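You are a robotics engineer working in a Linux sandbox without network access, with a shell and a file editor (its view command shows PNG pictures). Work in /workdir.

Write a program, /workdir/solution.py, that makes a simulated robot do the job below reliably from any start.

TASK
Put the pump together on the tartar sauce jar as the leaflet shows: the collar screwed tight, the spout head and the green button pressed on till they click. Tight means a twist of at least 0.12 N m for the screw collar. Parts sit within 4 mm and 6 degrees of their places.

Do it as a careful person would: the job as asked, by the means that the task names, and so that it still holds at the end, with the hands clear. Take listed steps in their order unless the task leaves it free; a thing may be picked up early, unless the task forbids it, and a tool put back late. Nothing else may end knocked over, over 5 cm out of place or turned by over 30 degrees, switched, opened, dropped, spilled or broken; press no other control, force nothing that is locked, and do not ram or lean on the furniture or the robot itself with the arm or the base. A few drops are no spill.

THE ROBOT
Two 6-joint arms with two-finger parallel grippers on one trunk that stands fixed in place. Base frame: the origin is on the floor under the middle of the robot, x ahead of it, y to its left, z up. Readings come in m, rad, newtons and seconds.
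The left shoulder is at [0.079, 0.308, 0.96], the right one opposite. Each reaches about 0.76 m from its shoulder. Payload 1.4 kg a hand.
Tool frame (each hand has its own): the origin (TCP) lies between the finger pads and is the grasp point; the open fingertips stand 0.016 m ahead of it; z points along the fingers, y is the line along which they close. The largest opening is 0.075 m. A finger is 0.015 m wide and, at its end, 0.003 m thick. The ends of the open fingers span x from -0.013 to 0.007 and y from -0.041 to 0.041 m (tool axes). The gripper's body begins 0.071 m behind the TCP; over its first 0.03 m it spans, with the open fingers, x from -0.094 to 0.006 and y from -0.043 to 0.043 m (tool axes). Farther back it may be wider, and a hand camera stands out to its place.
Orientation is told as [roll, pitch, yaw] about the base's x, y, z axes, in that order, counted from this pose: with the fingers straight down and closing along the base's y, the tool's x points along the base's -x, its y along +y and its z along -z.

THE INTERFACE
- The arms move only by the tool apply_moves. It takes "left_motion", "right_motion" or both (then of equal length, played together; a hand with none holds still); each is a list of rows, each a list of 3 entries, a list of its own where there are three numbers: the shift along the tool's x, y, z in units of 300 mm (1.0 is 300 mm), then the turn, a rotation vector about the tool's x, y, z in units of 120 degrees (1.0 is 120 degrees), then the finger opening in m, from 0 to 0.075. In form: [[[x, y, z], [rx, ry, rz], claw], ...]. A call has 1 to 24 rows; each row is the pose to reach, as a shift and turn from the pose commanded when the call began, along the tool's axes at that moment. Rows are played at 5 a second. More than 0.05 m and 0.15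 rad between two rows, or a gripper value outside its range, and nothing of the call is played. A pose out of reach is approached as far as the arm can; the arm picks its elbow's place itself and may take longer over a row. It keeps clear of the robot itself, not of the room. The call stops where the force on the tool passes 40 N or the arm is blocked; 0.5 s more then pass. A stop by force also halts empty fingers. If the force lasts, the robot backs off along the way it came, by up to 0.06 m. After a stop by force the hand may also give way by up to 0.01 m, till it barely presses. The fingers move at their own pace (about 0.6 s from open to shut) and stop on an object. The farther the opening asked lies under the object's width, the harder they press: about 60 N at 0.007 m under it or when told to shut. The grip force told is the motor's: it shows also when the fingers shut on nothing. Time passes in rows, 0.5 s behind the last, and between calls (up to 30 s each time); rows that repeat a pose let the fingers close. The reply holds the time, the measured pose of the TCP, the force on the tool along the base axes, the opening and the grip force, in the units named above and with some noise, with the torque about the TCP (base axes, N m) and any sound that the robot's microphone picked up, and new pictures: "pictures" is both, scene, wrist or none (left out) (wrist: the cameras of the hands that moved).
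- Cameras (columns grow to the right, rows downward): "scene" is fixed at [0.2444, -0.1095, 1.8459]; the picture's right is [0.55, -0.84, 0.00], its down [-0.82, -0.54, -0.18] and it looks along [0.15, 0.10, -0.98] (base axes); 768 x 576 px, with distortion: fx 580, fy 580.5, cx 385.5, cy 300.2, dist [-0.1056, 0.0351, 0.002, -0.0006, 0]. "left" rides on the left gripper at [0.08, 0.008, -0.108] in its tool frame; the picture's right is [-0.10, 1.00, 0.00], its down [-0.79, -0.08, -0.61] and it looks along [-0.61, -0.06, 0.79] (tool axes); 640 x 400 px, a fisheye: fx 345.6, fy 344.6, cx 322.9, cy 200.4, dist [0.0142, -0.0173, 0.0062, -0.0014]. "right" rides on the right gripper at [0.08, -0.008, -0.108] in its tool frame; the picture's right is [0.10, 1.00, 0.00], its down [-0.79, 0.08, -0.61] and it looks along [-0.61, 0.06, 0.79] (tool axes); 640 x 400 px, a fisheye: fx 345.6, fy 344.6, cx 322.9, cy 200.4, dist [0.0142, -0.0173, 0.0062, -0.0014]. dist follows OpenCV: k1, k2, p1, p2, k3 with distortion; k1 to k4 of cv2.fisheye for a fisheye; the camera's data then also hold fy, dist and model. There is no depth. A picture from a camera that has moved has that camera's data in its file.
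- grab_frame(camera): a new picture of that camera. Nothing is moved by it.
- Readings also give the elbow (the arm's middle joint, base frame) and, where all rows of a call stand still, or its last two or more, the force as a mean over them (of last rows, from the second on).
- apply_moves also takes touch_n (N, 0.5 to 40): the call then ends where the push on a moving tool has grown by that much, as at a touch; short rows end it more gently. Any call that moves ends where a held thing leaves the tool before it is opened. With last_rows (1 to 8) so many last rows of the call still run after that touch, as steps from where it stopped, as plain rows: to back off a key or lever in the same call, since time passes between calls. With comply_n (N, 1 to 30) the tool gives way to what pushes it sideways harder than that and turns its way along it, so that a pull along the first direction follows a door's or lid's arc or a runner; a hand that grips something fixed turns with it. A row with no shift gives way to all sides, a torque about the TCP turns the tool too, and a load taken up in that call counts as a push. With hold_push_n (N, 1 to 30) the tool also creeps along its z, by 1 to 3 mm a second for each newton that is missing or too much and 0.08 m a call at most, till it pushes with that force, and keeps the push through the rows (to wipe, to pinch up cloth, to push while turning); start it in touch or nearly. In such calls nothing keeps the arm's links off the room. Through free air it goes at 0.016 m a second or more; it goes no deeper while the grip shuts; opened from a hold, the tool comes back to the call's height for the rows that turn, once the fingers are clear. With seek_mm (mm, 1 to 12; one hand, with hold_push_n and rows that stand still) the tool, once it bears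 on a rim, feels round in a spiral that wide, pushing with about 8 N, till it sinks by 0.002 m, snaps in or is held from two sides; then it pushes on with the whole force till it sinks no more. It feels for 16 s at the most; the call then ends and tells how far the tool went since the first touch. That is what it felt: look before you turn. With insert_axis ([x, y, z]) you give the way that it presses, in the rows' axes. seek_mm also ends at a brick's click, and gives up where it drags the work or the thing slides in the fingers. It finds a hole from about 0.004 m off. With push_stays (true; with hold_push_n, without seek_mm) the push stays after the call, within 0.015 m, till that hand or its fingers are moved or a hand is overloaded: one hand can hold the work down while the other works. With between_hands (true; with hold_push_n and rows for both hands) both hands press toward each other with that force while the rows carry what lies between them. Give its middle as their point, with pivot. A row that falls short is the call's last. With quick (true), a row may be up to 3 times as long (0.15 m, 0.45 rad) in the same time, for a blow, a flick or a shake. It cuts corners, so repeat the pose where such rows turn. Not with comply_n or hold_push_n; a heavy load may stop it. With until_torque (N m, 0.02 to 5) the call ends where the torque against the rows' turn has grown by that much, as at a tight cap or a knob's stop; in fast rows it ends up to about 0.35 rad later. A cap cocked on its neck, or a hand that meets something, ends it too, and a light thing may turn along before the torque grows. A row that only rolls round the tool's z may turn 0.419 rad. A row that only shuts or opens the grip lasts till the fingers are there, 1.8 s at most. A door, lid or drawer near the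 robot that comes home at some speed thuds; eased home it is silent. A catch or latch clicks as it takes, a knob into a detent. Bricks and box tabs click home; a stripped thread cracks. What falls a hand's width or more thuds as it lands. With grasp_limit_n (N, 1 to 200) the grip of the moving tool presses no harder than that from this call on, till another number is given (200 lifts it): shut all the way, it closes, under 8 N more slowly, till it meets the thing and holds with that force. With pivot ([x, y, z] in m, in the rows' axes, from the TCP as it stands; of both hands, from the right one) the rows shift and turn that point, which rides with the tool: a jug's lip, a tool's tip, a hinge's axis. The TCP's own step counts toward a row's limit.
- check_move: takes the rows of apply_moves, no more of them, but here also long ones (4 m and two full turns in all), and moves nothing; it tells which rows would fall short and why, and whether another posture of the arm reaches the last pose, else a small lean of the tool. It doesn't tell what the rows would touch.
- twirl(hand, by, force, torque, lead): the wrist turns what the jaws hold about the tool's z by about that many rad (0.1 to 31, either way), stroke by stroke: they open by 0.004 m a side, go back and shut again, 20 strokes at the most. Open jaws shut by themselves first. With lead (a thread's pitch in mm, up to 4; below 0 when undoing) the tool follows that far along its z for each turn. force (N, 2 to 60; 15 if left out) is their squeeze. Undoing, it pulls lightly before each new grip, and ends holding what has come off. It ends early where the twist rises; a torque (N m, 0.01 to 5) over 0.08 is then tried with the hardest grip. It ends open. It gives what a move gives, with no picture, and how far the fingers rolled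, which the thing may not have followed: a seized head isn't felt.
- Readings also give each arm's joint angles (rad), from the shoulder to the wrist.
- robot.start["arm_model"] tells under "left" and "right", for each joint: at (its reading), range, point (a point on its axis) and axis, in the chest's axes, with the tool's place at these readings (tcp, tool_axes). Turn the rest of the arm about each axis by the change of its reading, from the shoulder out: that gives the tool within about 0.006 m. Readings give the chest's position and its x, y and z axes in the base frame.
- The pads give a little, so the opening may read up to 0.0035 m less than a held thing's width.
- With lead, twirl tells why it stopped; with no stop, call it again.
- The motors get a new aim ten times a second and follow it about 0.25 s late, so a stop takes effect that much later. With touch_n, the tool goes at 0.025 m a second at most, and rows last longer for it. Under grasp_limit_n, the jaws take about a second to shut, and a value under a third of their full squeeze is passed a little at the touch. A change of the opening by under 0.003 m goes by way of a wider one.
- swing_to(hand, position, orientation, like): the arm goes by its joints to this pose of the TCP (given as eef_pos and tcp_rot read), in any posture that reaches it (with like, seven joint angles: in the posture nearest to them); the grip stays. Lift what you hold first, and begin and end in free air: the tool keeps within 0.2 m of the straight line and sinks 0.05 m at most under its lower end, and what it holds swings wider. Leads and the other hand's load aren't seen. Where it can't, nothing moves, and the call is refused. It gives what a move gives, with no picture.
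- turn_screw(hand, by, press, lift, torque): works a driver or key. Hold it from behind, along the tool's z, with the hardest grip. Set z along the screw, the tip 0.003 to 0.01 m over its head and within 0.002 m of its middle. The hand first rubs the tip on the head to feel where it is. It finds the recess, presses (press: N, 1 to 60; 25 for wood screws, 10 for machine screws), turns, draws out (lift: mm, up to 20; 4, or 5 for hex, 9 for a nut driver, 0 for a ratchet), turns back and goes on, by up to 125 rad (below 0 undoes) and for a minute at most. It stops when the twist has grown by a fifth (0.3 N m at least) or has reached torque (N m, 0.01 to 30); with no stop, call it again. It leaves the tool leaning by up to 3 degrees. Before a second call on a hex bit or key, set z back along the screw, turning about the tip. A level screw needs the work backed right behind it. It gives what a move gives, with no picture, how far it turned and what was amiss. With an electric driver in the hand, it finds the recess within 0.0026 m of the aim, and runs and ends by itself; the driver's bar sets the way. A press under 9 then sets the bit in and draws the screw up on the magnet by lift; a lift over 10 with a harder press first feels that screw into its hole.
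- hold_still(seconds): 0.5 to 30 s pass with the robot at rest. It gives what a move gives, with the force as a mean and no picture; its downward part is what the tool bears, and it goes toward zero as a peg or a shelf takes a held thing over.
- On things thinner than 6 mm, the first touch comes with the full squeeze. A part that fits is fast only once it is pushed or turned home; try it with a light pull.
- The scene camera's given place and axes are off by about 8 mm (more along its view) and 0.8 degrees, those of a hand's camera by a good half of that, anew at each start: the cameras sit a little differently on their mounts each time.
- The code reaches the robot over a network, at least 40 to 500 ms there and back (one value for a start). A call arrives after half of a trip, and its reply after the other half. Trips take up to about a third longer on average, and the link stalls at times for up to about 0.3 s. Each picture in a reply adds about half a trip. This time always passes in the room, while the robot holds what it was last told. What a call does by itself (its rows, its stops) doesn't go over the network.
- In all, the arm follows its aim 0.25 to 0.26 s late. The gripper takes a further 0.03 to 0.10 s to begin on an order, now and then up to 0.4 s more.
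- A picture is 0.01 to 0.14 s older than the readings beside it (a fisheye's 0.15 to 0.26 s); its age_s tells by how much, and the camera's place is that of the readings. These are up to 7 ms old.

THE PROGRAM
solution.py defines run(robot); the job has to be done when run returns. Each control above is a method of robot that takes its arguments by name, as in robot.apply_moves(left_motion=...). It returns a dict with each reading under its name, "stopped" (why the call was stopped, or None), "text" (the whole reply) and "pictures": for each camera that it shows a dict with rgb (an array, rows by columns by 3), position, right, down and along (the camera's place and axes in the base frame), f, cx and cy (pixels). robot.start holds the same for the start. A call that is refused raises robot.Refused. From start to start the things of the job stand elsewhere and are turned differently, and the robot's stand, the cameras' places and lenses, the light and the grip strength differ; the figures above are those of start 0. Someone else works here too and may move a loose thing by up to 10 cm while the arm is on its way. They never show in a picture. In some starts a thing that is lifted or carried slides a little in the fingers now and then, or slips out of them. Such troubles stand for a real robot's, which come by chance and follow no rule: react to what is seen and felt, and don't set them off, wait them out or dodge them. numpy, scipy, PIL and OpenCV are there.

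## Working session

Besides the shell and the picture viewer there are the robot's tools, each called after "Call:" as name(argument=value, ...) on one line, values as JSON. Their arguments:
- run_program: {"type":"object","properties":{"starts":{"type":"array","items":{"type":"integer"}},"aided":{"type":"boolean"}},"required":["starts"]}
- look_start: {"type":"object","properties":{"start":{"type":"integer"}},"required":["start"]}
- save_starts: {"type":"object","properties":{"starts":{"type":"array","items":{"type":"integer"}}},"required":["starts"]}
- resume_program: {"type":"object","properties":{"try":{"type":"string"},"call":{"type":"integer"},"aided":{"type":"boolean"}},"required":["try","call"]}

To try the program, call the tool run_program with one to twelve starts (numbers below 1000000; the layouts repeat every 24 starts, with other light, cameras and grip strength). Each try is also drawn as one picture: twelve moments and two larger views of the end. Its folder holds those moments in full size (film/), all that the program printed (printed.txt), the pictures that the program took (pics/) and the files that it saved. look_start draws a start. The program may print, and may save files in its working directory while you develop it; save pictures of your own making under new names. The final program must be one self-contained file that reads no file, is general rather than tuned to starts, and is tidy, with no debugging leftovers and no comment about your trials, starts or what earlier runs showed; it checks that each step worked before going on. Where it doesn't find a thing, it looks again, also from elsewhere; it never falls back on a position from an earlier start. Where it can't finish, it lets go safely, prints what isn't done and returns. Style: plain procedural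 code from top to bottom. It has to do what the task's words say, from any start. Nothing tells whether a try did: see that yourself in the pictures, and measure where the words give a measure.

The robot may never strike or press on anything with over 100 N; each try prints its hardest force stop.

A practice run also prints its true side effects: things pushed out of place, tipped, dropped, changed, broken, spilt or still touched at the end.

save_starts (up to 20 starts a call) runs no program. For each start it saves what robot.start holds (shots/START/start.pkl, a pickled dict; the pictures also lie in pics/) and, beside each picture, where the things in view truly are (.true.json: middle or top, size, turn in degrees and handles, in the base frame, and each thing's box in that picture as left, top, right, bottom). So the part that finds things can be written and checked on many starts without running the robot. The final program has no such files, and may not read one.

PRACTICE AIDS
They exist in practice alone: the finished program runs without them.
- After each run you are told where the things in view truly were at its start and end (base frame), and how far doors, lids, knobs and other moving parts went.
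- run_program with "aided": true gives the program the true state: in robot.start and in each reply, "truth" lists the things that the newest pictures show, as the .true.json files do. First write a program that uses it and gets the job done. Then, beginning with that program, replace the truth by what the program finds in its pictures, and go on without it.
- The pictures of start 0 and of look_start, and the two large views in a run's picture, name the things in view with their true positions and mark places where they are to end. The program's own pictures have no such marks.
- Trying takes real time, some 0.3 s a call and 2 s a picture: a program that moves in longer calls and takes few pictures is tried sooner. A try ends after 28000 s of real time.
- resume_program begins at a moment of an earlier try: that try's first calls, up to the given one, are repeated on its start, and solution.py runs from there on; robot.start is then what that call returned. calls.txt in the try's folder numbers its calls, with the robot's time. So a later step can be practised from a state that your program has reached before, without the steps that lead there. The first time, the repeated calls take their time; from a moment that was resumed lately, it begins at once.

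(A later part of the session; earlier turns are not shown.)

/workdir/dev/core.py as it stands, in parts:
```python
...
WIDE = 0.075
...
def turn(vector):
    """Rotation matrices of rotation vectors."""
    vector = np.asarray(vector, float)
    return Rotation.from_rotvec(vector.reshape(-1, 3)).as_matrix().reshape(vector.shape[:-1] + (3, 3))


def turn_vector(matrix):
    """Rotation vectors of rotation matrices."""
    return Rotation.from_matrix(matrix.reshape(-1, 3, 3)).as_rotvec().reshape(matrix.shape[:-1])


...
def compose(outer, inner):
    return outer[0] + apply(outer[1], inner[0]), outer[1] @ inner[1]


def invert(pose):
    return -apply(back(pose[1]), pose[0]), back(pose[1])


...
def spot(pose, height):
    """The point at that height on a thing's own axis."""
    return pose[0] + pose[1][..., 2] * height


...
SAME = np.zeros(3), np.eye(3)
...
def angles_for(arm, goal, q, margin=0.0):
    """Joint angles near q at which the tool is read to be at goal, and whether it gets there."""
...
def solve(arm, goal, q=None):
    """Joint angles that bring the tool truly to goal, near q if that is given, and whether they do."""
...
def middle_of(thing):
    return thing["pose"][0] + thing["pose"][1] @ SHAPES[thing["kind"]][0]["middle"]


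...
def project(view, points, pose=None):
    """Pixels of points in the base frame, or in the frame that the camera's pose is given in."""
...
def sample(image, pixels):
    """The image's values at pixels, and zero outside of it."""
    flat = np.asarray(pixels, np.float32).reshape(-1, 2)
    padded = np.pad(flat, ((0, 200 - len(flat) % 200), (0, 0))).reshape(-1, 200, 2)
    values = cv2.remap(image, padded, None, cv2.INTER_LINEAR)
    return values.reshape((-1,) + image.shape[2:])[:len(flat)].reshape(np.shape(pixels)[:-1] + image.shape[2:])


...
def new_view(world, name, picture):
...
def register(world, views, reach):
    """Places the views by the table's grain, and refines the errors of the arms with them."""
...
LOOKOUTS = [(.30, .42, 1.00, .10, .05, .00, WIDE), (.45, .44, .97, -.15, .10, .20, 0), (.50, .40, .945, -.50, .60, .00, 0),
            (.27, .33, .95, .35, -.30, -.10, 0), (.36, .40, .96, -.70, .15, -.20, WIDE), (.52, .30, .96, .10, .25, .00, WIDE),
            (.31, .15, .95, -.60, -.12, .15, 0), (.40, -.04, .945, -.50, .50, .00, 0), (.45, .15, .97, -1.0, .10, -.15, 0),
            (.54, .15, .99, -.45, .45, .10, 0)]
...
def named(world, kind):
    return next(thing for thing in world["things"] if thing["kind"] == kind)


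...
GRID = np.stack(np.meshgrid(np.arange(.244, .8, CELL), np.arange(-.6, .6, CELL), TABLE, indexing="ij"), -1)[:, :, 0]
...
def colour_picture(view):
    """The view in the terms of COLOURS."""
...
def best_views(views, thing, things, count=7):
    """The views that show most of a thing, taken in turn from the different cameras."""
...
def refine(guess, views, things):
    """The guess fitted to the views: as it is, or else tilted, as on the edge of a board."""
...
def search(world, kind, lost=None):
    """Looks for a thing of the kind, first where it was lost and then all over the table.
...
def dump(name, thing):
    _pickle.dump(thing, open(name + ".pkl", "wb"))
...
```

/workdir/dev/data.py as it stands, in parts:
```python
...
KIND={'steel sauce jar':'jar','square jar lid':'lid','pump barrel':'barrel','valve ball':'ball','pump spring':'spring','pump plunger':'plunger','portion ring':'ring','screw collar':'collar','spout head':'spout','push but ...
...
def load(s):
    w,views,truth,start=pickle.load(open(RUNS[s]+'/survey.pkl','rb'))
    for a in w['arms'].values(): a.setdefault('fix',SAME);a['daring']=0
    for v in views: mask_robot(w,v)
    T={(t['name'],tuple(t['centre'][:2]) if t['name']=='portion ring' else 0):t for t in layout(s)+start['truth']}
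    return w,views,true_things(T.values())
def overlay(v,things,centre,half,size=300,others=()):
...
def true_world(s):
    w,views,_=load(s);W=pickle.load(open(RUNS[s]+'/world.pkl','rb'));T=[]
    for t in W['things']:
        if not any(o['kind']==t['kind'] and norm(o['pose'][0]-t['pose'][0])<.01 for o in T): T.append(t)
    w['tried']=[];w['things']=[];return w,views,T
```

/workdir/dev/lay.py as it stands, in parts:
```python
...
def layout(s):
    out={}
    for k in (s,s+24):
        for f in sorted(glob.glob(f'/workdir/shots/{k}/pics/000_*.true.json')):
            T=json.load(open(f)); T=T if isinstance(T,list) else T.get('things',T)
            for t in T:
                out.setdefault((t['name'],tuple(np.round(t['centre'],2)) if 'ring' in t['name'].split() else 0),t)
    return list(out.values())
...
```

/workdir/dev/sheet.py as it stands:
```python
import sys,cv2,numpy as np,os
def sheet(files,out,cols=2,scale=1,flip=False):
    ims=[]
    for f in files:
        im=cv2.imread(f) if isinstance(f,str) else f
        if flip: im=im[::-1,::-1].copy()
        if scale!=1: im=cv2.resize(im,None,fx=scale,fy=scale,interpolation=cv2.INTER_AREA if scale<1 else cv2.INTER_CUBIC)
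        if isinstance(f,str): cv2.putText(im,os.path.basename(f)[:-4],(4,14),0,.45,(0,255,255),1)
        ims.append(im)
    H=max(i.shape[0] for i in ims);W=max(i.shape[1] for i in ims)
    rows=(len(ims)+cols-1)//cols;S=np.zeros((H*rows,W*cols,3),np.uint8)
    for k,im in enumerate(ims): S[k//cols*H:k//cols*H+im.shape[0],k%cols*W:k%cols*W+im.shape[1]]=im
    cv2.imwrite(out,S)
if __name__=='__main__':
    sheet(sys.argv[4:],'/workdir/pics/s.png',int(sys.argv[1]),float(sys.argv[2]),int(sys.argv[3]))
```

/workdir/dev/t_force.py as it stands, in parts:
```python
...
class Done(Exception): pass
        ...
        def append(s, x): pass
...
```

View /workdir/pics/s.png

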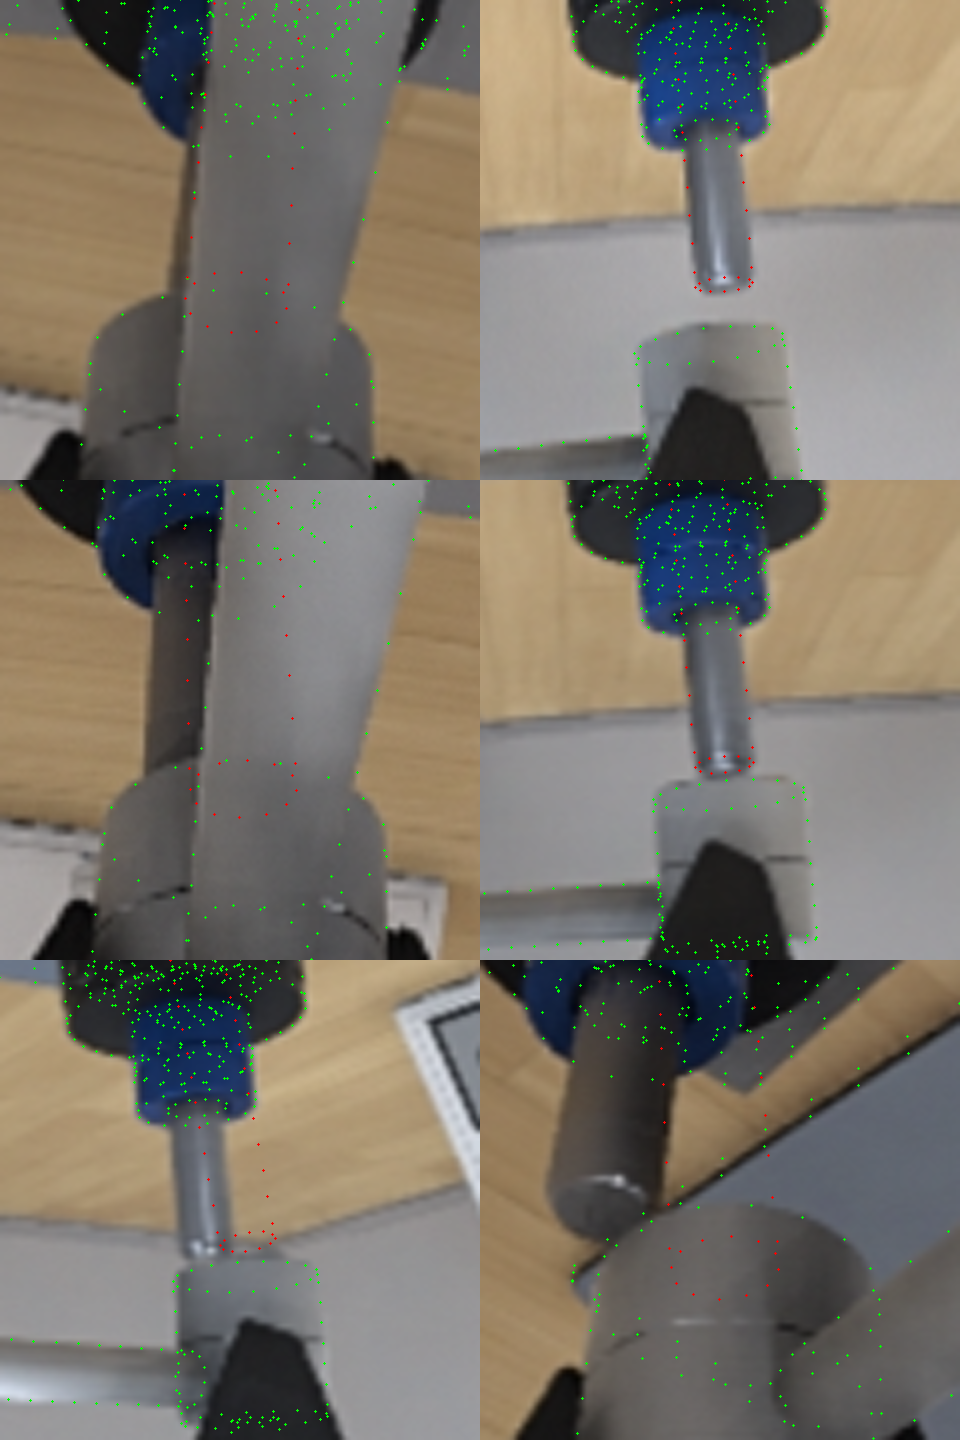

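```bash
cd /workdir/dev; cat > /tmp/v2.py <<'EOF'
import sys; sys.path.insert(0,'/workdir/dev')
from core import *
import pickle,glob,re
np.set_printoptions(precision=1)
for d in sorted(glob.glob('/workdir/runs/034_*')+glob.glob('/workdir/runs/030_*')):
    out=[]
    for f in sorted(glob.glob(d+'/cp*'),key=lambda f:int(re.search(r'cp(\d+)',f)[1])):
        if not re.search('plunger_in|collar_in|tight|ring_in|spout_in',f): continue
        w=pickle.load(open(f,'rb'))
        out.append(str((spot(named(w,'plunger')['pose'],.1043)-named(w,'lid')['pose'][0])[:2]*1e3))
        if 'spout_in' in f: out.append('sp'+str((named(w,'spout')['pose'][0]-named(w,'lid')['pose'][0])[:2]*1e3))
    print(d[-3:],*out)
EOF
timeout 100 python3 /tmp/v2.py; cd ../runs; for s in 203 217; do echo == $s; grep -E "SEAT|dipped|SETBACK|lowered|WOBB|touched|RUBB" 034_start$s/notes.txt | grep -E -B11 -A9 "SETBACK the (collar|plunger)" | cut -c1-165; done; cat ../dev/ld.py
```

```text
t60 [  65.4 -177. ] [-1.1  1.1] [-0.3  0.1] [-0.4  0.1] [1.5 0. ] [ 0.4 -0.1] [-0.2 -0.1] sp[ 0.3 -0.1]
t61 [ 154.8 -198.8] [-0.8 -0.1] [ 1.1 -0.2] [ 0.5 -0.6] [1.2 1.4] [1.2 0.5] [1.2 0.4] sp[-0.3  0.4]
t62 [  64.3 -159.8] [-0.2 -1.1] [ 0.1 -1. ] [1.6 0.9] [2.  0.6] [1.  0.3] [ 1.4 -0.7] sp[ 0.2 -1. ]
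t63 [ 173.3 -178.1] [-1.2  3. ] [-0.2  0.8] [-0.8  1.1] [-0.5 -0.5] [0.1 0.1] [-0.4  1.3] sp[-0.5  1.7]
t64 [  74.8 -153.5] [-0.7 -0.8] [-0.6 -0.5] [ 1.  -0.4] [2.2 1.1] [2.1 0.9] [2.5 0.3] sp[2.1 0.5]
t65
t66 [ 111.8 -153.7] [-0.2  0.9] [0.5 0.6] [0.2 2.2] [1.8 0.4] [ 0.7 -0.2] [ 2.4 -0.9] sp[-0.   0.9]
t67 [ 124.4 -200.5] [-0.4 -0.4] [ 0.3 -0.4] [ 0.1 -0.7] [0.8 0.1] [ 1.3 -0.8] [ 1.  -0.1] sp[0.1 0. ]
t68 [  66.4 -150.8]
t69 [  95.7 -175.8] [-0.  -0.8] [ 0.5 -0.8] [-1.4  0.2] [1.2 0.5] [2.1 1.2] [1.7 0.5] sp[0.2 0.9]
t70 [  97.7 -238.8] [ 0.7 -1.1] [ 0.6 -0.9] [-0.6 -0.9] [ 1.1 -0. ] [0.4 0.7] [ 0.7 -0.9] sp[ 0.5 -0.5]
t71 [ 120.4 -165.3] [-2.1 -0.4] [-0.8 -0. ] [-0.3  0.3] [0.8 1.1] [1.1 0.6] [1.8 0.3] sp[1.  0.2]
200 [ 169.3 -170.3] [-2.4  0.3] [-0.5  0.4] [-0.9 -1. ] [ 0.4 -0.8] [ 1.6 -0.3] [ 1.6 -0.1] sp[ 0.8 -0.4]
201 [ 194.2 -124.4] [ 0.5 -0.8] [0.6 0. ] [ 1.2 -0.3] [-0.3 -0. ] [0.9 1.1]
202 [  76.1 -202.1] [0.5 1.4] [1.9 0.3] [-0.4 -0.7] [2.3 0.6] [ 2.1 -0.7] [ 0.1 -0.1] sp[1.7 1.6]
203 [  94.4 -161.9] [-0.2 -1.5] [3.6 3.3] [0.7 1. ] [1.  0.6] [ 1.3 -0.5] [0.9 0.3] sp[ 0.6 -0. ]
216
217 [ 159.8 -164.8] [ 0.2 -0.1] [ 0.3 -0.9] [1.4 0.1] [ 1.5 -1.2] [1.8 0.3] [1.8 0. ] sp[1.6 0.1]
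218 [  70.  -177.6] [-1.   0.7] [-0.3  1.2] [-1.7 -0.3] [0.6 0.2] [0.7 0.1] [0.8 1.1] sp[0.5 0.8]
219 [ 163.8 -179.5] [ 2.  -1.4] [0.6 0.1] [-0.5  0.9] [1.2 0.4] [0.6 0.8] [-0.8  0.4] sp[ 0.1 -0.3]
220 [ 149.6 -180.3] [0.9 0.7] [1.2 0.4] [1.2 1.8] [1.6 1.1] [1.8 0.5] [0.8 0.1] sp[0.1 0.3]
221 [ 130.1 -146.7] [ 0.7 -0.2] [-0.1  0.3] [-0.4  0.7] [ 0.8 -0. ] [ 1.1 -0.2] [ 1. -1.] sp[ 0.8 -0.2]
222 [ 155.7 -175.6] [0.6 0.5] [-0.6  0.2] [1.2 0.3] [1.9 0.5] [ 1.7 -0.2] [1.9 1.1] sp[1.6 0.6]
223 [ 104.4 -151.7] [1.  2.3] [-0.4  0.1] [-1.1  0.5] [0.5 0.6] [ 1.4 -0.3] [ 1.  -0.6] sp[-1.7  0. ]
== 203
  lowered collar 39.0773 [-0.27 -0.   -2.88 -5.1   0.47 -1.86] F [3.8 4.6 0.4] [  1.64 -32.23   7.24 -17.53 -11.17   8.29]
  lowered collar 28.1991 [ 0.87  2.59  2.09  3.53 -2.27  1.27] F [-0.8 -1.1  7. ] [ -4.42  13.34  24.75 -25.1   -6.3  -10.65]
  lowered collar 14.2865 [  1.     2.48  10.64  13.09 -11.01   0.64] F [3.4 2.4 3. ] [  1.67 -17.71  32.76 -32.09  13.15 -11.33]
  WOBBLED 0.05 [ 1.41  1.95 -0.52 17.52 -1.39  3.96] F [3.4 3.4 2.3]
  lowered collar 13.1183 [ 1.38  1.87  7.78 17.92 -3.88  2.86] F [-0.4  0.8  6.4] [  4.08  25.06  27.25 -25.92  24.48 -10.95]
  WOBBLED 0.065 [ 0.81  2.46  0.24 14.77 -8.45  3.6 ] F [3.5 2.8 1.7]
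  lowered collar 13.1403 [  0.74   2.58   8.09  16.25 -11.98   5.82] F [-2.3 -0.9  5.7] [ 1.39 30.24 16.9  -8.79 18.5   9.87]
  WOBBLED 0.08 [  0.8    1.78  -0.14  13.71 -13.06   4.94] F [3.4 3.8 2.2]
  lowered collar 13.0817 [ 1.04  2.11  8.61 10.68 -9.66  6.21] F [-5.  -4.3 -0.3] [ 1.55 25.74 -4.65  4.36 16.89 10.31]
  WOBBLED 0.095 [ 0.94  1.19 -0.69  6.3  -6.96  5.27] F [2.8 4.2 3.1]
  lowered collar 13.006 [  1.03   2.22   7.8    7.54 -14.65   6.  ] F [-2.1 -1.6  6.2] [  0.11  26.57  22.81 -20.65  10.84  13.24]
SETBACK the collar doesn't slide down 
dipped collar [ -0.15  -0.02 -17.18 -14.5   16.7   -2.64] F [-3.3 -2.4 -0.7]
  lowered collar 39.2543 [-0.04 -1.34 -0.69 -2.7   3.49  1.36] F [4.2 4.7 1.8] [  3.26 -31.02  18.3  -24.27   9.55   6.98]
  lowered collar 30.5641 [-1.28 -1.13 -3.23 -2.56  5.03  3.14] F [-0.3  0.3  0.6] [  2.38  21.82   6.37 -16.36  10.7    6.64]
  lowered collar 11.3377 [  3.85   2.01   5.98  11.19 -16.81  -1.23] F [-0.6  0.9  5.2] [ 2.26 26.06 18.18 -8.71  8.21  6.04]
  WOBBLED 0.05 [ 2.14  0.91 -3.02  6.53 -6.08  3.32] F [2.9 4.1 1.9]
touched collar [  2.46   1.88   4.43  -3.57 -15.31   8.08] F [-3.5 -2.2  4. ]
SEAT collar 0.4792 [ 0.24 -0.07  1.49 -4.13  8.63  0.01] height 153.3145
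SEAT collar 0.5738 [-0.49 -0.82  1.26 -0.05  2.49  0.  ] height 143.5707
dipped ring [ -0.81   0.29 -18.13 -30.03  22.51   7.03] F [-4.3 -4.1 -2.1]
== 217
dipped plunger [ -1.47   0.36 -13.17 -26.99  41.3   -8.37] F [ 0.  -0.4  0.5]
  lowered plunger 30.5457 [-0.99  0.12 -1.35 -0.39  4.24  0.84] F [3.2 2.5 1.1] [  2.47 -28.14   8.76 -17.92  12.54 -10.71]
  lowered plunger 21.1968 [-0.82  1.64  6.    9.34 -2.03 -2.36] F [3.4 2.5 2.7] [ -3.26 -18.98  21.58 -30.4   14.95   7.18]
  WOBBLED 0.05 [ 2.    1.92  0.18 11.5  -8.53  0.92] F [2.6 2.3 2.4]
  lowered plunger 11.3851 [  3.59   2.97   7.92  13.08 -15.8   -0.75] F [ 0.2 -0.6  7.3] [  1.96  27.73  24.72 -20.2   10.74   9.53]
  WOBBLED 0.065 [  4.39   3.03   0.08  16.2  -14.8   -4.72] F [4.  1.5 2.3]
  lowered plunger 11.3847 [  4.76   3.26   8.13  17.43 -15.93  -6.01] F [-1.5 -1.3  4.5] [  3.89  26.55  26.74 -18.87  13.03 -14.36]
  WOBBLED 0.08 [  5.16   2.75  -0.12  22.45 -13.65  -6.95] F [3.4 2.8 2.4]
  lowered plunger 11.3954 [  5.     3.64   7.92  20.49 -18.64  -4.22] F [-1.2  1.   4. ] [  4.08  30.59  19.2   18.64  14.51 -11.51]
  WOBBLED 0.095 [  5.7    3.57  -0.17  23.63 -19.04  -9.7 ] F [3.2 1.9 3.1]
  lowered plunger 11.1436 [  4.65   4.78   8.18  19.37 -22.97  -3.13] F [-0.2  0.   5.1] [  0.95  32.63  16.56  22.39   9.77 -15.04]
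SETBACK the plunger doesn't slide down 
dipped plunger [ -0.69  -0.49 -13.3  -15.03  21.46   3.42] F [-0.2 -1.1  1. ]
  lowered plunger 30.377 [-1.26 -0.43 -1.29 -1.8   6.    2.05] F [3.7 2.4 0.6] [  1.49 -27.24  10.78 -19.4   10.03   9.67]
  lowered plunger 21.0894 [-0.26  0.58  8.25  7.6  -9.45  2.8 ] F [1.5 2.4 4. ] [  0.35  -9.44  18.46 -28.43   7.35   9.54]
  WOBBLED 0.05 [  2.34   2.28   0.25   5.06 -11.51   3.65] F [2.6 1.5 3. ]
  lowered plunger 13.5889 [  2.83   2.5    8.04   5.65 -15.97   1.72] F [-0.7 -0.3  6. ] [ -4.88  26.56  29.29 -26.01 -18.66   7.22]
  WOBBLED 0.065 [  4.18   1.51  -0.05  12.19 -13.99  -1.51] F [2.1 2.1 2.2]
  lowered plunger 13.5846 [  3.87   2.19   7.86  11.26 -16.41  -2.19] F [-2.1 -1.4  5. ] [  3.34  28.81  24.8  -20.12   7.88   7.37]
  WOBBLED 0.08 [  5.09   1.7    0.25  12.21 -16.17  -6.68] F [3.6 2.  3.1]
  lowered plunger 13.6923 [  5.21   1.92   7.84  11.85 -18.45  -2.68] F [-0.4 -0.2  4.7] [  4.81  27.98  25.15 -17.14 -15.11  -9.13]
  WOBBLED 0.095 [  6.12   1.31  -0.02  13.24 -20.05  -4.16] F [3.2 2.3 2.4]
  lowered plunger 13.5043 [  6.2    1.63   7.93  11.79 -23.53  -3.89] F [0.3 0.3 5.6] [  4.72  30.66  20.36  23.64 -18.69   9.27]
SETBACK the plunger doesn't slide down 
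dipped plunger [ -2.44  -0.04 -16.14 -39.02  56.4    3.84] F [-3.1 -1.9 -1.2]
  lowered plunger 27.4357 [-1.54 -0.47 -3.35 -2.52  8.84 -1.16] F [3.6 2.8 0.8] [  4.75 -30.14  11.5  -19.24  12.23  -6.91]
  lowered plunger 16.0841 [-1.36  0.17 -2.34  0.26  3.99  0.64] F [3.5 3.  1.6] [ -4.42 -27.06   5.29 -13.76  11.68  -6.24]
touched plunger [-1.54  0.56  0.46  0.08  2.8   2.13] F [-0.7 -0.1  1.5]
SEAT plunger 0.4713 [ 0.01  0.4   0.57 -1.95  5.06  0.01] height 125.7467
dipped collar [  1.52  -1.03 -12.14 -28.62   7.64   0.55] F [-1.   0.   0.7]
  lowered collar 43.2193 [ 0.54  2.19 -0.24  1.8  -6.1   0.8 ] F [3.  2.2 1.6] [ -7.69 -28.31  10.98  -8.16 -16.39   3.69]
  lowered collar 34.9824 [ 0.11  1.35  0.13  0.66 -0.36 -0.21] F [-0.1  0.1  1.4] [ -5.45  13.91  15.75 -12.26 -14.   -10.49]
  lowered collar 19.1082 [ 0.27  0.05  1.58 -2.61 -0.17  2.94] F [-0.1  1.1  1.1] [ -4.95  11.01  23.64 -21.9    6.77  -5.1 ]
from data import *
def shots(run):
    w=pickle.load(open(glob.glob(f'/workdir/runs/{run}*/shots.pkl')[0],'rb'))
    for a in w['arms'].values(): a.setdefault('fix',SAME)
    for v in w['shots']: mask_robot(w,v)
    return w,w['shots']
```

```bash
cd /workdir/dev; cat data.py t_survey.py; ls ../runs/034_start216/pics/*.png | xargs -n1 basename | tr '\n' ' ' | cut -c1-1500; cat ../runs/034_start216/pics/003_left.json; python3 - <<'EOF'
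from data import *
for s in range(24):
    print(s,[(KIND[t['name']],t['tilt']) for t in layout(s) if t['name'] in KIND and t['tilt']>20],end='; ')
EOF
```

```text
import glob,pickle,os
from core import *
from lay import layout
from sheet import sheet
KIND={'steel sauce jar':'jar','square jar lid':'lid','pump barrel':'barrel','valve ball':'ball','pump spring':'spring','pump plunger':'plunger','portion ring':'ring','screw collar':'collar','spout head':'spout','push button':'button','grey pump board':'pump board','grey spout board':'spout board'}
RUNS={int(d.split('start')[1])%24:d for d in glob.glob('/workdir/runs/006_*')+glob.glob('/workdir/runs/01[23]_*')}
def true_things(T):
    out=[]
    for t in T:
        k=KIND.get(t['name'])
        if not k: continue
        R=turn([0,0,np.radians(t['yaw'])+(np.pi/2 if 'board' in k else 0)]);c=np.array(t['centre'],float);c[2]=t['foot_top_z'][0]
        if k=='spout': c=c+R@[.038,0,0]
        out.append(dict(kind=k,pose=(c,R),tilt=t['tilt'] if k!='ball' else 0,name=t['name'],centre=np.array(t['centre'])))
    return out
def load(s):
    w,views,truth,start=pickle.load(open(RUNS[s]+'/survey.pkl','rb'))
    for a in w['arms'].values(): a.setdefault('fix',SAME);a['daring']=0
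    for v in views: mask_robot(w,v)
    T={(t['name'],tuple(t['centre'][:2]) if t['name']=='portion ring' else 0):t for t in layout(s)+start['truth']}
    return w,views,true_things(T.values())
def overlay(v,things,centre,half,size=300,others=()):
    p=project(v,np.array(centre));k=size/(2*half)
    M=np.array([[-k,0,size/2+k*p[0]],[0,-k,size/2+k*p[1]]])
    im=cv2.warpAffine(v['rgb'][...,::-1].copy(),M,(size,size),flags=cv2.INTER_CUBIC)
    for t in things:
        P,_=edges(t,v['pose'][0]);px,ok=in_sight(v,P,placed(thing_solids(list(things)+list(others))+v['solids']))
        for q in px[ok]@M[:,:2].T+M[:,2]: cv2.circle(im,tuple(np.round(q*16).astype(int)),16,(0,0,255),-1,cv2.LINE_AA,4)
    return im

def true_world(s):
    w,views,_=load(s);W=pickle.load(open(RUNS[s]+'/world.pkl','rb'));T=[]
    for t in W['things']:
        if not any(o['kind']==t['kind'] and norm(o['pose'][0]-t['pose'][0])<.01 for o in T): T.append(t)
    w['tried']=[];w['things']=[];return w,views,T
def run(robot):
    world = new_world(robot)
    for arm in world["arms"].values():
        p, R = arm["tool"]
        swing(world, arm, solve(arm, (np.array([.3, .42 * arm["side"], 1.0]), tool_axes(0., .1)))[0])
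    t = _time.process_time()
    views = look_round(world)
    note("cpu", _time.process_time() - t, [v["ties"] for v in views], len(world["marks"]))
    for v in views: note(v["name"], pose_error(expected_pose(world, v), v["pose"]) * 1e3)
    for a in world["arms"].values(): note(a["errors"] * 1e3, a["lag"] * 1e3)
    paths = {n: joint_line(a, a["q"], solve(a, (np.array([.2, .5 * a["side"], 1.0]), tool_axes(0.3 * a["side"], .1)))[0]) for n, a in world["arms"].items()}
    r = follow(world, paths, pictures="scene")
    v = new_view(world, "scene", r["pictures"]["scene"]); register(world, [v], .01); note("scene", v["ties"], pose_error(v["given"], v["pose"]) * 1e3)
    dump("survey", (bare(world), views + [v], r.get("truth"), {k: x for k, x in robot.start.items() if k != "pictures"}))
000_left.png 000_right.png 000_scene.png 003_left.png 003_right.png 005_left.png 005_right.png 006_left.png 006_right.png 008_left.png 008_right.png 009_left.png 009_right.png 011_left.png 011_right.png 012_left.png 012_right.png 014_left.png 014_right.png 015_left.png 015_right.png 017_left.png 017_right.png 020_left.png 023_left.png 027_right.png 029_right.png 033_scene.png 037_left.png 039_left.png 045_right.png 048_right.png 050_scene.png 053_left.png 055_left.png 059_right.png 062_right.png 064_scene.png 067_left.png 069_left.png 074_right.png 077_right.png 079_scene.png 082_left.png 084_left.png 086_scene.png 090_left.png 094_right.png 097_right.png 099_scene.png 101_left.png 111_left.png 111_right.png 117_left.png 117_right.png 122_left.png 122_right.png 124_left.png 124_right.png 128_left.png 128_right.png 130_left.png 130_right.png 135_left.png 135_right.png 141_left.png 141_right.png 152_left.png 152_right.png 162_left.png 162_right.png 171_left.png 171_right.png 177_left.png 177_right.png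 186_left.png 186_right.png 195_left.png 195_right.png 205_left.png 205_right.png 209_left.png 209_right.png 211_left.png 211_right.png 217_left.png 217_right.png 228_left.png 230_left.png 233_right.png 235_right.png 239_scene.png 241_left.png 243_left.png 248_right.png 250_right.png 252_scene.png 254_left.png 256_left.png 260_right.png 263_right.png 266_scene.png 268_right.png 273_right.png 276_right.png 280_left.png 282_left.png 285_scene.png 287_left.png 289_left.png 293_right.p
{"position": [0.2154, 0.4205, 1.104], "right": [-0.0054, 1.0, 0.005], "down": [0.7644, 0.001, 0.6448], "along": [0.6447, 0.0073, -0.7643], "f": 345.6, "cx": 322.9, "cy": 200.4, "fy": 344.6, "dist": [0.0142, -0.0173, 0.0062, -0.0014], "model": "fisheye", "age_s": 0.187}0 [('barrel', 36)]; 1 []; 2 []; 3 []; 4 [('ball', 146)]; 5 [('ring', 35), ('button', 21)]; 6 [('ring', 32)]; 7 []; 8 [('button', 22)]; 9 []; 10 []; 11 []; 12 []; 13 []; 14 []; 15 []; 16 []; 17 []; 18 [('spring', 90)]; 19 [('ring', 24)]; 20 []; 21 []; 22 [('button', 21)]; 23 [('ring', 30)]; 
```

```bash
cd /workdir/dev; cat > re_survey.py <<'EOF'
# rebuilds the views of a try's look round from its saved pictures
from core import *
import core, json, glob, pickle, os, sys
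from PIL import Image
def picture(f):
    return dict(json.load(open(f[:-4]+'.json')), rgb=np.array(Image.open(f).convert('RGB')))
def rebuild(d):
    d='/workdir/runs/'+d; cache=d+'/rebuilt.pkl'
    if os.path.exists(cache): return pickle.load(open(cache,'rb'))
    w=pickle.load(open(sorted(glob.glob(d+'/cp*.pkl'),key=lambda f:int(f.split('/cp')[1].split('_')[0]))[0],'rb'));w['reply']=dict(t=0)
    views=[];last={}
    for n,a in w['arms'].items(): a['fix']=SAME;a['held']=None;last[n]=None
    for step in range(10):
        pics={}
        for n,a in w['arms'].items():
            p=pics[n]=picture(sorted(glob.glob(f'{d}/pics/*_{n}.png'))[step+1]);s=a['side']
            cam=np.array([.08,.0085*s,-.1083]),turn(turn_vector(np.array([[-.0976*s,.9952,0],[-.787,-.0772*s,-.6121],[-.6092,-.0597*s,.7908]]).T))
            read=compose((np.array(p['position']),turn(turn_vector(np.array([p['right'],p['down'],p['along']]).T))),invert(cam))
            a['q']=angles_for(a,read,solve(a,read)[0])[0];a['play']=np.zeros(6) if last[n] is None else np.tanh((a['q']-last[n])/.01);last[n]=a['q']
            a['gap']=LOOKOUTS[step if s>0 else 9-step][-1]
        views+=[new_view(w,n,pics[n]) for n in pics]
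    for v in views: register(w,[v],.015)
    for n,a in w['arms'].items(): a['q']=a['zero'];a['gap']=WIDE
    sc=new_view(w,'scene',picture(d+'/pics/000_scene.png'));register(w,[sc],.01)
    pickle.dump((w,views+[sc]),open(cache,'wb'));return w,views+[sc]
EOF
cat > /tmp/v3.py <<'EOF'
import sys; sys.path.insert(0,'/workdir/dev')
from re_survey import *
from data import *
core.note=lambda *a:None
B=[t for t in true_world(0)[2] if t['kind']=='barrel'][0]
ims=[]
for d in ('034_start216','032_start96'):
    w,views=rebuild(d);print([v['ties'] for v in views])
    jar0=[t for t in true_world(0)[2] if t['kind']=='jar'][0];jar=named(w,'jar')
    b=dict(kind='barrel',colour=.5,pose=(B['pose'][0]+jar['pose'][0]-jar0['pose'][0],B['pose'][1]))
    things=[t for t in w['things'] if t['kind']!='barrel']
    g=refine(b,views,things);print(g['score'],g['pose'][0]*1e3,g['pose'][1][:,2],[ (t['pose'][0]*1e3,t['score']) for t in w['things'] if t['kind']=='barrel'])
    for v in best_views(views,g,things,8):
        ims.append(overlay(v,[g],middle_of(g),70 if v['name']=='scene' else 110,300,things))
        c=spot(g['pose'],np.linspace(.02,.11,10)[:,None]);px=project(v,c)
        print(v['name'],np.median(sample(colour_picture(v),px),0),np.median(sample(v['rgb'],px),0))
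sheet(ims,'/workdir/pics/s.png',4,1,1)
EOF
time timeout 200 python3 /tmp/v3.py
```

```text
[0, 138, 0, 139, 0, 99, 0, 128, 0, 273, 22, 143, 0, 94, 0, 136, 0, 181, 0, 127, 37]
0.24529090878800305 [360.61  44.06 747.15] [ 0.04 -0.58  0.81] []
left [ 0.26  0.56 -0.06 -5.41] [255. 255. 255.]
right [ 0.12  0.38 -0.07 -4.32] [180.5 171.  154. ]
scene [ 0.52  0.52 -0.06 -5.5 ] [236.  235.5 227. ]
left [ 0.24  0.52 -0.07 -5.43] [255. 255. 255.]
left [0. 0. 0. 0.] [0. 0. 0.]
right [-0.2   0.31 -0.01 -4.91] [135.5 130.  111.5]
left [ 0.23  0.5  -0.08 -5.41] [255. 255. 255.]
right [-0.22  0.3  -0.03 -4.71] [115.5 111.   98. ]
[211, 142, 273, 136, 162, 152, 117, 104, 213, 250, 264, 154, 244, 99, 126, 135, 149, 163, 157, 118, 107]
0.4042418459537979 [352.12  50.47 747.77] [ 0.04 -0.58  0.81] [(array([352.15,  50.78, 747.35]), np.float64(0.39431394173786))]
left [ 0.34  0.41 -0.06 -5.29] [228.  215.  199.5]
right [-0.09  0.43 -0.06 -4.25] [143.  134.  119.5]
scene [ 0.27  0.42 -0.07 -4.97] [172.5 172.  167. ]
left [ 0.33  0.42 -0.06 -5.09] [241.5 229.5 214. ]
right [-0.34  0.3  -0.02 -5.01] [109.  100.5  86.5]
left [ 0.27  0.35 -0.04 -5.28] [247.5 235.  219. ]
left [ 0.25  0.39 -0.06 -5.06] [212.  199.5 185. ]
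left [0. 0. 0. 0.] [0. 0. 0.]
real	0m9.194s
user	0m13.629s
sys	0m1.196s
```

```bash
cd /workdir/dev; cat > /tmp/v4.py <<'EOF'
import sys; sys.path.insert(0,'/workdir/dev')
from re_survey import *
from sheet import sheet
w,views=rebuild('034_start216')
sheet([views[i]['rgb'][...,::-1] for i in (0,2,6,10,12,13)],'/workdir/pics/s.png',2,1,1)
for v in views: 
    px=project(v,GRID[::4,::4].reshape(-1,3));c=sample(v['rgb'],px).astype(float);c=c[(c[:,0]-c[:,2]>.15*c[:,0])&(sample(v['free'],px)>0)]
    print(v['name'],len(v['marks']),np.median(c,0),(c>=254).mean(0))
import collections
for d in sorted(glob.glob('/workdir/runs/03[0234]_*')):
    out=[]
    for n in('left','right'):
        r=[]
        for f in sorted(glob.glob(f'{d}/pics/*_{n}.png'))[1:11:2]:
            c=np.array(Image.open(f).convert('RGB'))[::8,::8].reshape(-1,3).astype(float);c=c[(c[:,0]-c[:,2]>.15*c[:,0])&(c[:,0]>70)];r.append((np.median(c[:,0]),(c[:,0]>=254).mean()))
        out.append(np.mean(r,0))
    print(d[-12:],*out,end=' | ')
EOF
timeout 200 python3 /tmp/v4.py
```

```text
left 517 [246.5 201.  143. ] [0.42 0.15 0.  ]
right 935 [206. 169. 119.] [0. 0. 0.]
left 61 [255. 237. 170.] [0.76 0.32 0.  ]
right 843 [196. 162. 118.] [0. 0. 0.]
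left 613 [235. 194. 140.] [0.34 0.12 0.  ]
right 892 [225. 190. 140.] [0. 0. 0.]
left 316 [244. 193. 130.] [0.35 0.14 0.  ]
right 776 [188. 159. 111.] [0.04 0.   0.  ]
left 112 [254. 217. 154.] [0.57 0.27 0.  ]
right 953 [185. 156. 110.] [0. 0. 0.]
left 443 [254. 225. 162.] [0.69 0.19 0.  ]
right 839 [175.  148.5 106. ] [0. 0. 0.]
left 230 [254.  210.5 151. ] [0.53 0.25 0.  ]
right 809 [166. 140. 102.] [0. 0. 0.]
left 230 [254. 216. 152.] [0.53 0.07 0.  ]
right 918 [203. 165. 118.] [0. 0. 0.]
left 204 [253.  207.  148.5] [0.49 0.16 0.  ]
right 874 [184.  152.5 107. ] [0. 0. 0.]
left 829 [238. 195. 136.] [0.34 0.04 0.  ]
right 845 [166. 141. 101.] [0. 0. 0.]
scene 864 [175. 142.  97.] [0. 0. 0.]
/030_start60 nan nan | /030_start61 nan nan | /030_start62 nan nan | /030_start63 nan nan | /030_start64 nan nan | /030_start65 nan nan | /030_start66 nan nan | /030_start67 nan nan | /030_start68 nan nan | /030_start69 nan nan | /030_start70 nan nan | /030_start71 nan nan | 032_start100 [210.   0.] [173.4    0.01] | 032_start101 [187.2   0. ] [166.8    0.01] | 032_start102 [188.8   0. ] [145.2   0. ] | 032_start103 [139.4   0. ] [161.8   0. ] | 032_start104 [193.   0.] [153.8   0. ] | 032_start105 [180.2   0. ] [150.2   0. ] | 032_start106 [150.6   0. ] [148.6   0. ] | 032_start107 [212.8    0.03] [186.3    0.03] | /032_start96 [201.4   0. ] [185.2   0. ] | /032_start97 [206.2   0.1] [170.4   0. ] | /032_start98 [192.   0.] [172.2   0. ] | /032_start99 [222.     0.22] [154.6    0.01] | 033_start110 [223.4   0.1] [199.8   0. ] | 033_start111 [187.   0.] [154.   0.] | 033_start112 [178.8   0. ] [137.2   0. ] | 033_start114 [167.6   0. ] [172.4   0. ] | 033_start115 [189.4   0. ] [173.4   0. ] | 033_start118 [181.6    0.02] [141.   0.] | 033_start124 [171.8   0. ] [138.8   0. ] | 033_start125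 [171.6    0.03] [139.4   0. ] | 034_start200 [199.6   0. ] [159.   0.] | 034_start201 [191.2   0. ] [141.6   0. ] | 034_start202 [168.8   0. ] [177.4   0. ] | 034_start203 [198.2   0. ] [164.4   0. ] | 034_start216 [253.4    0.52] [183.2   0. ] | 034_start217 [189.4   0. ] [160.4   0. ] | 034_start218 [169.4   0. ] [144.2   0. ] | 034_start219 [175.   0.] [148.8   0. ] | 034_start220 [194.   0.] [154.4   0. ] | 034_start221 [190.4    0.01] [149.2   0. ] | 034_start222 [199.   0.] [217.4    0.13] | 034_start223 [197.8   0. ] [142.6   0. ] | 
numpy/_core/fromnumeric.py:3860: RuntimeWarning: Mean of empty slice.
  return _methods._mean(a, axis=axis, dtype=dtype,
numpy/_core/_methods.py:144: RuntimeWarning: invalid value encountered in scalar divide
  ret = ret.dtype.type(ret / rcount)
```

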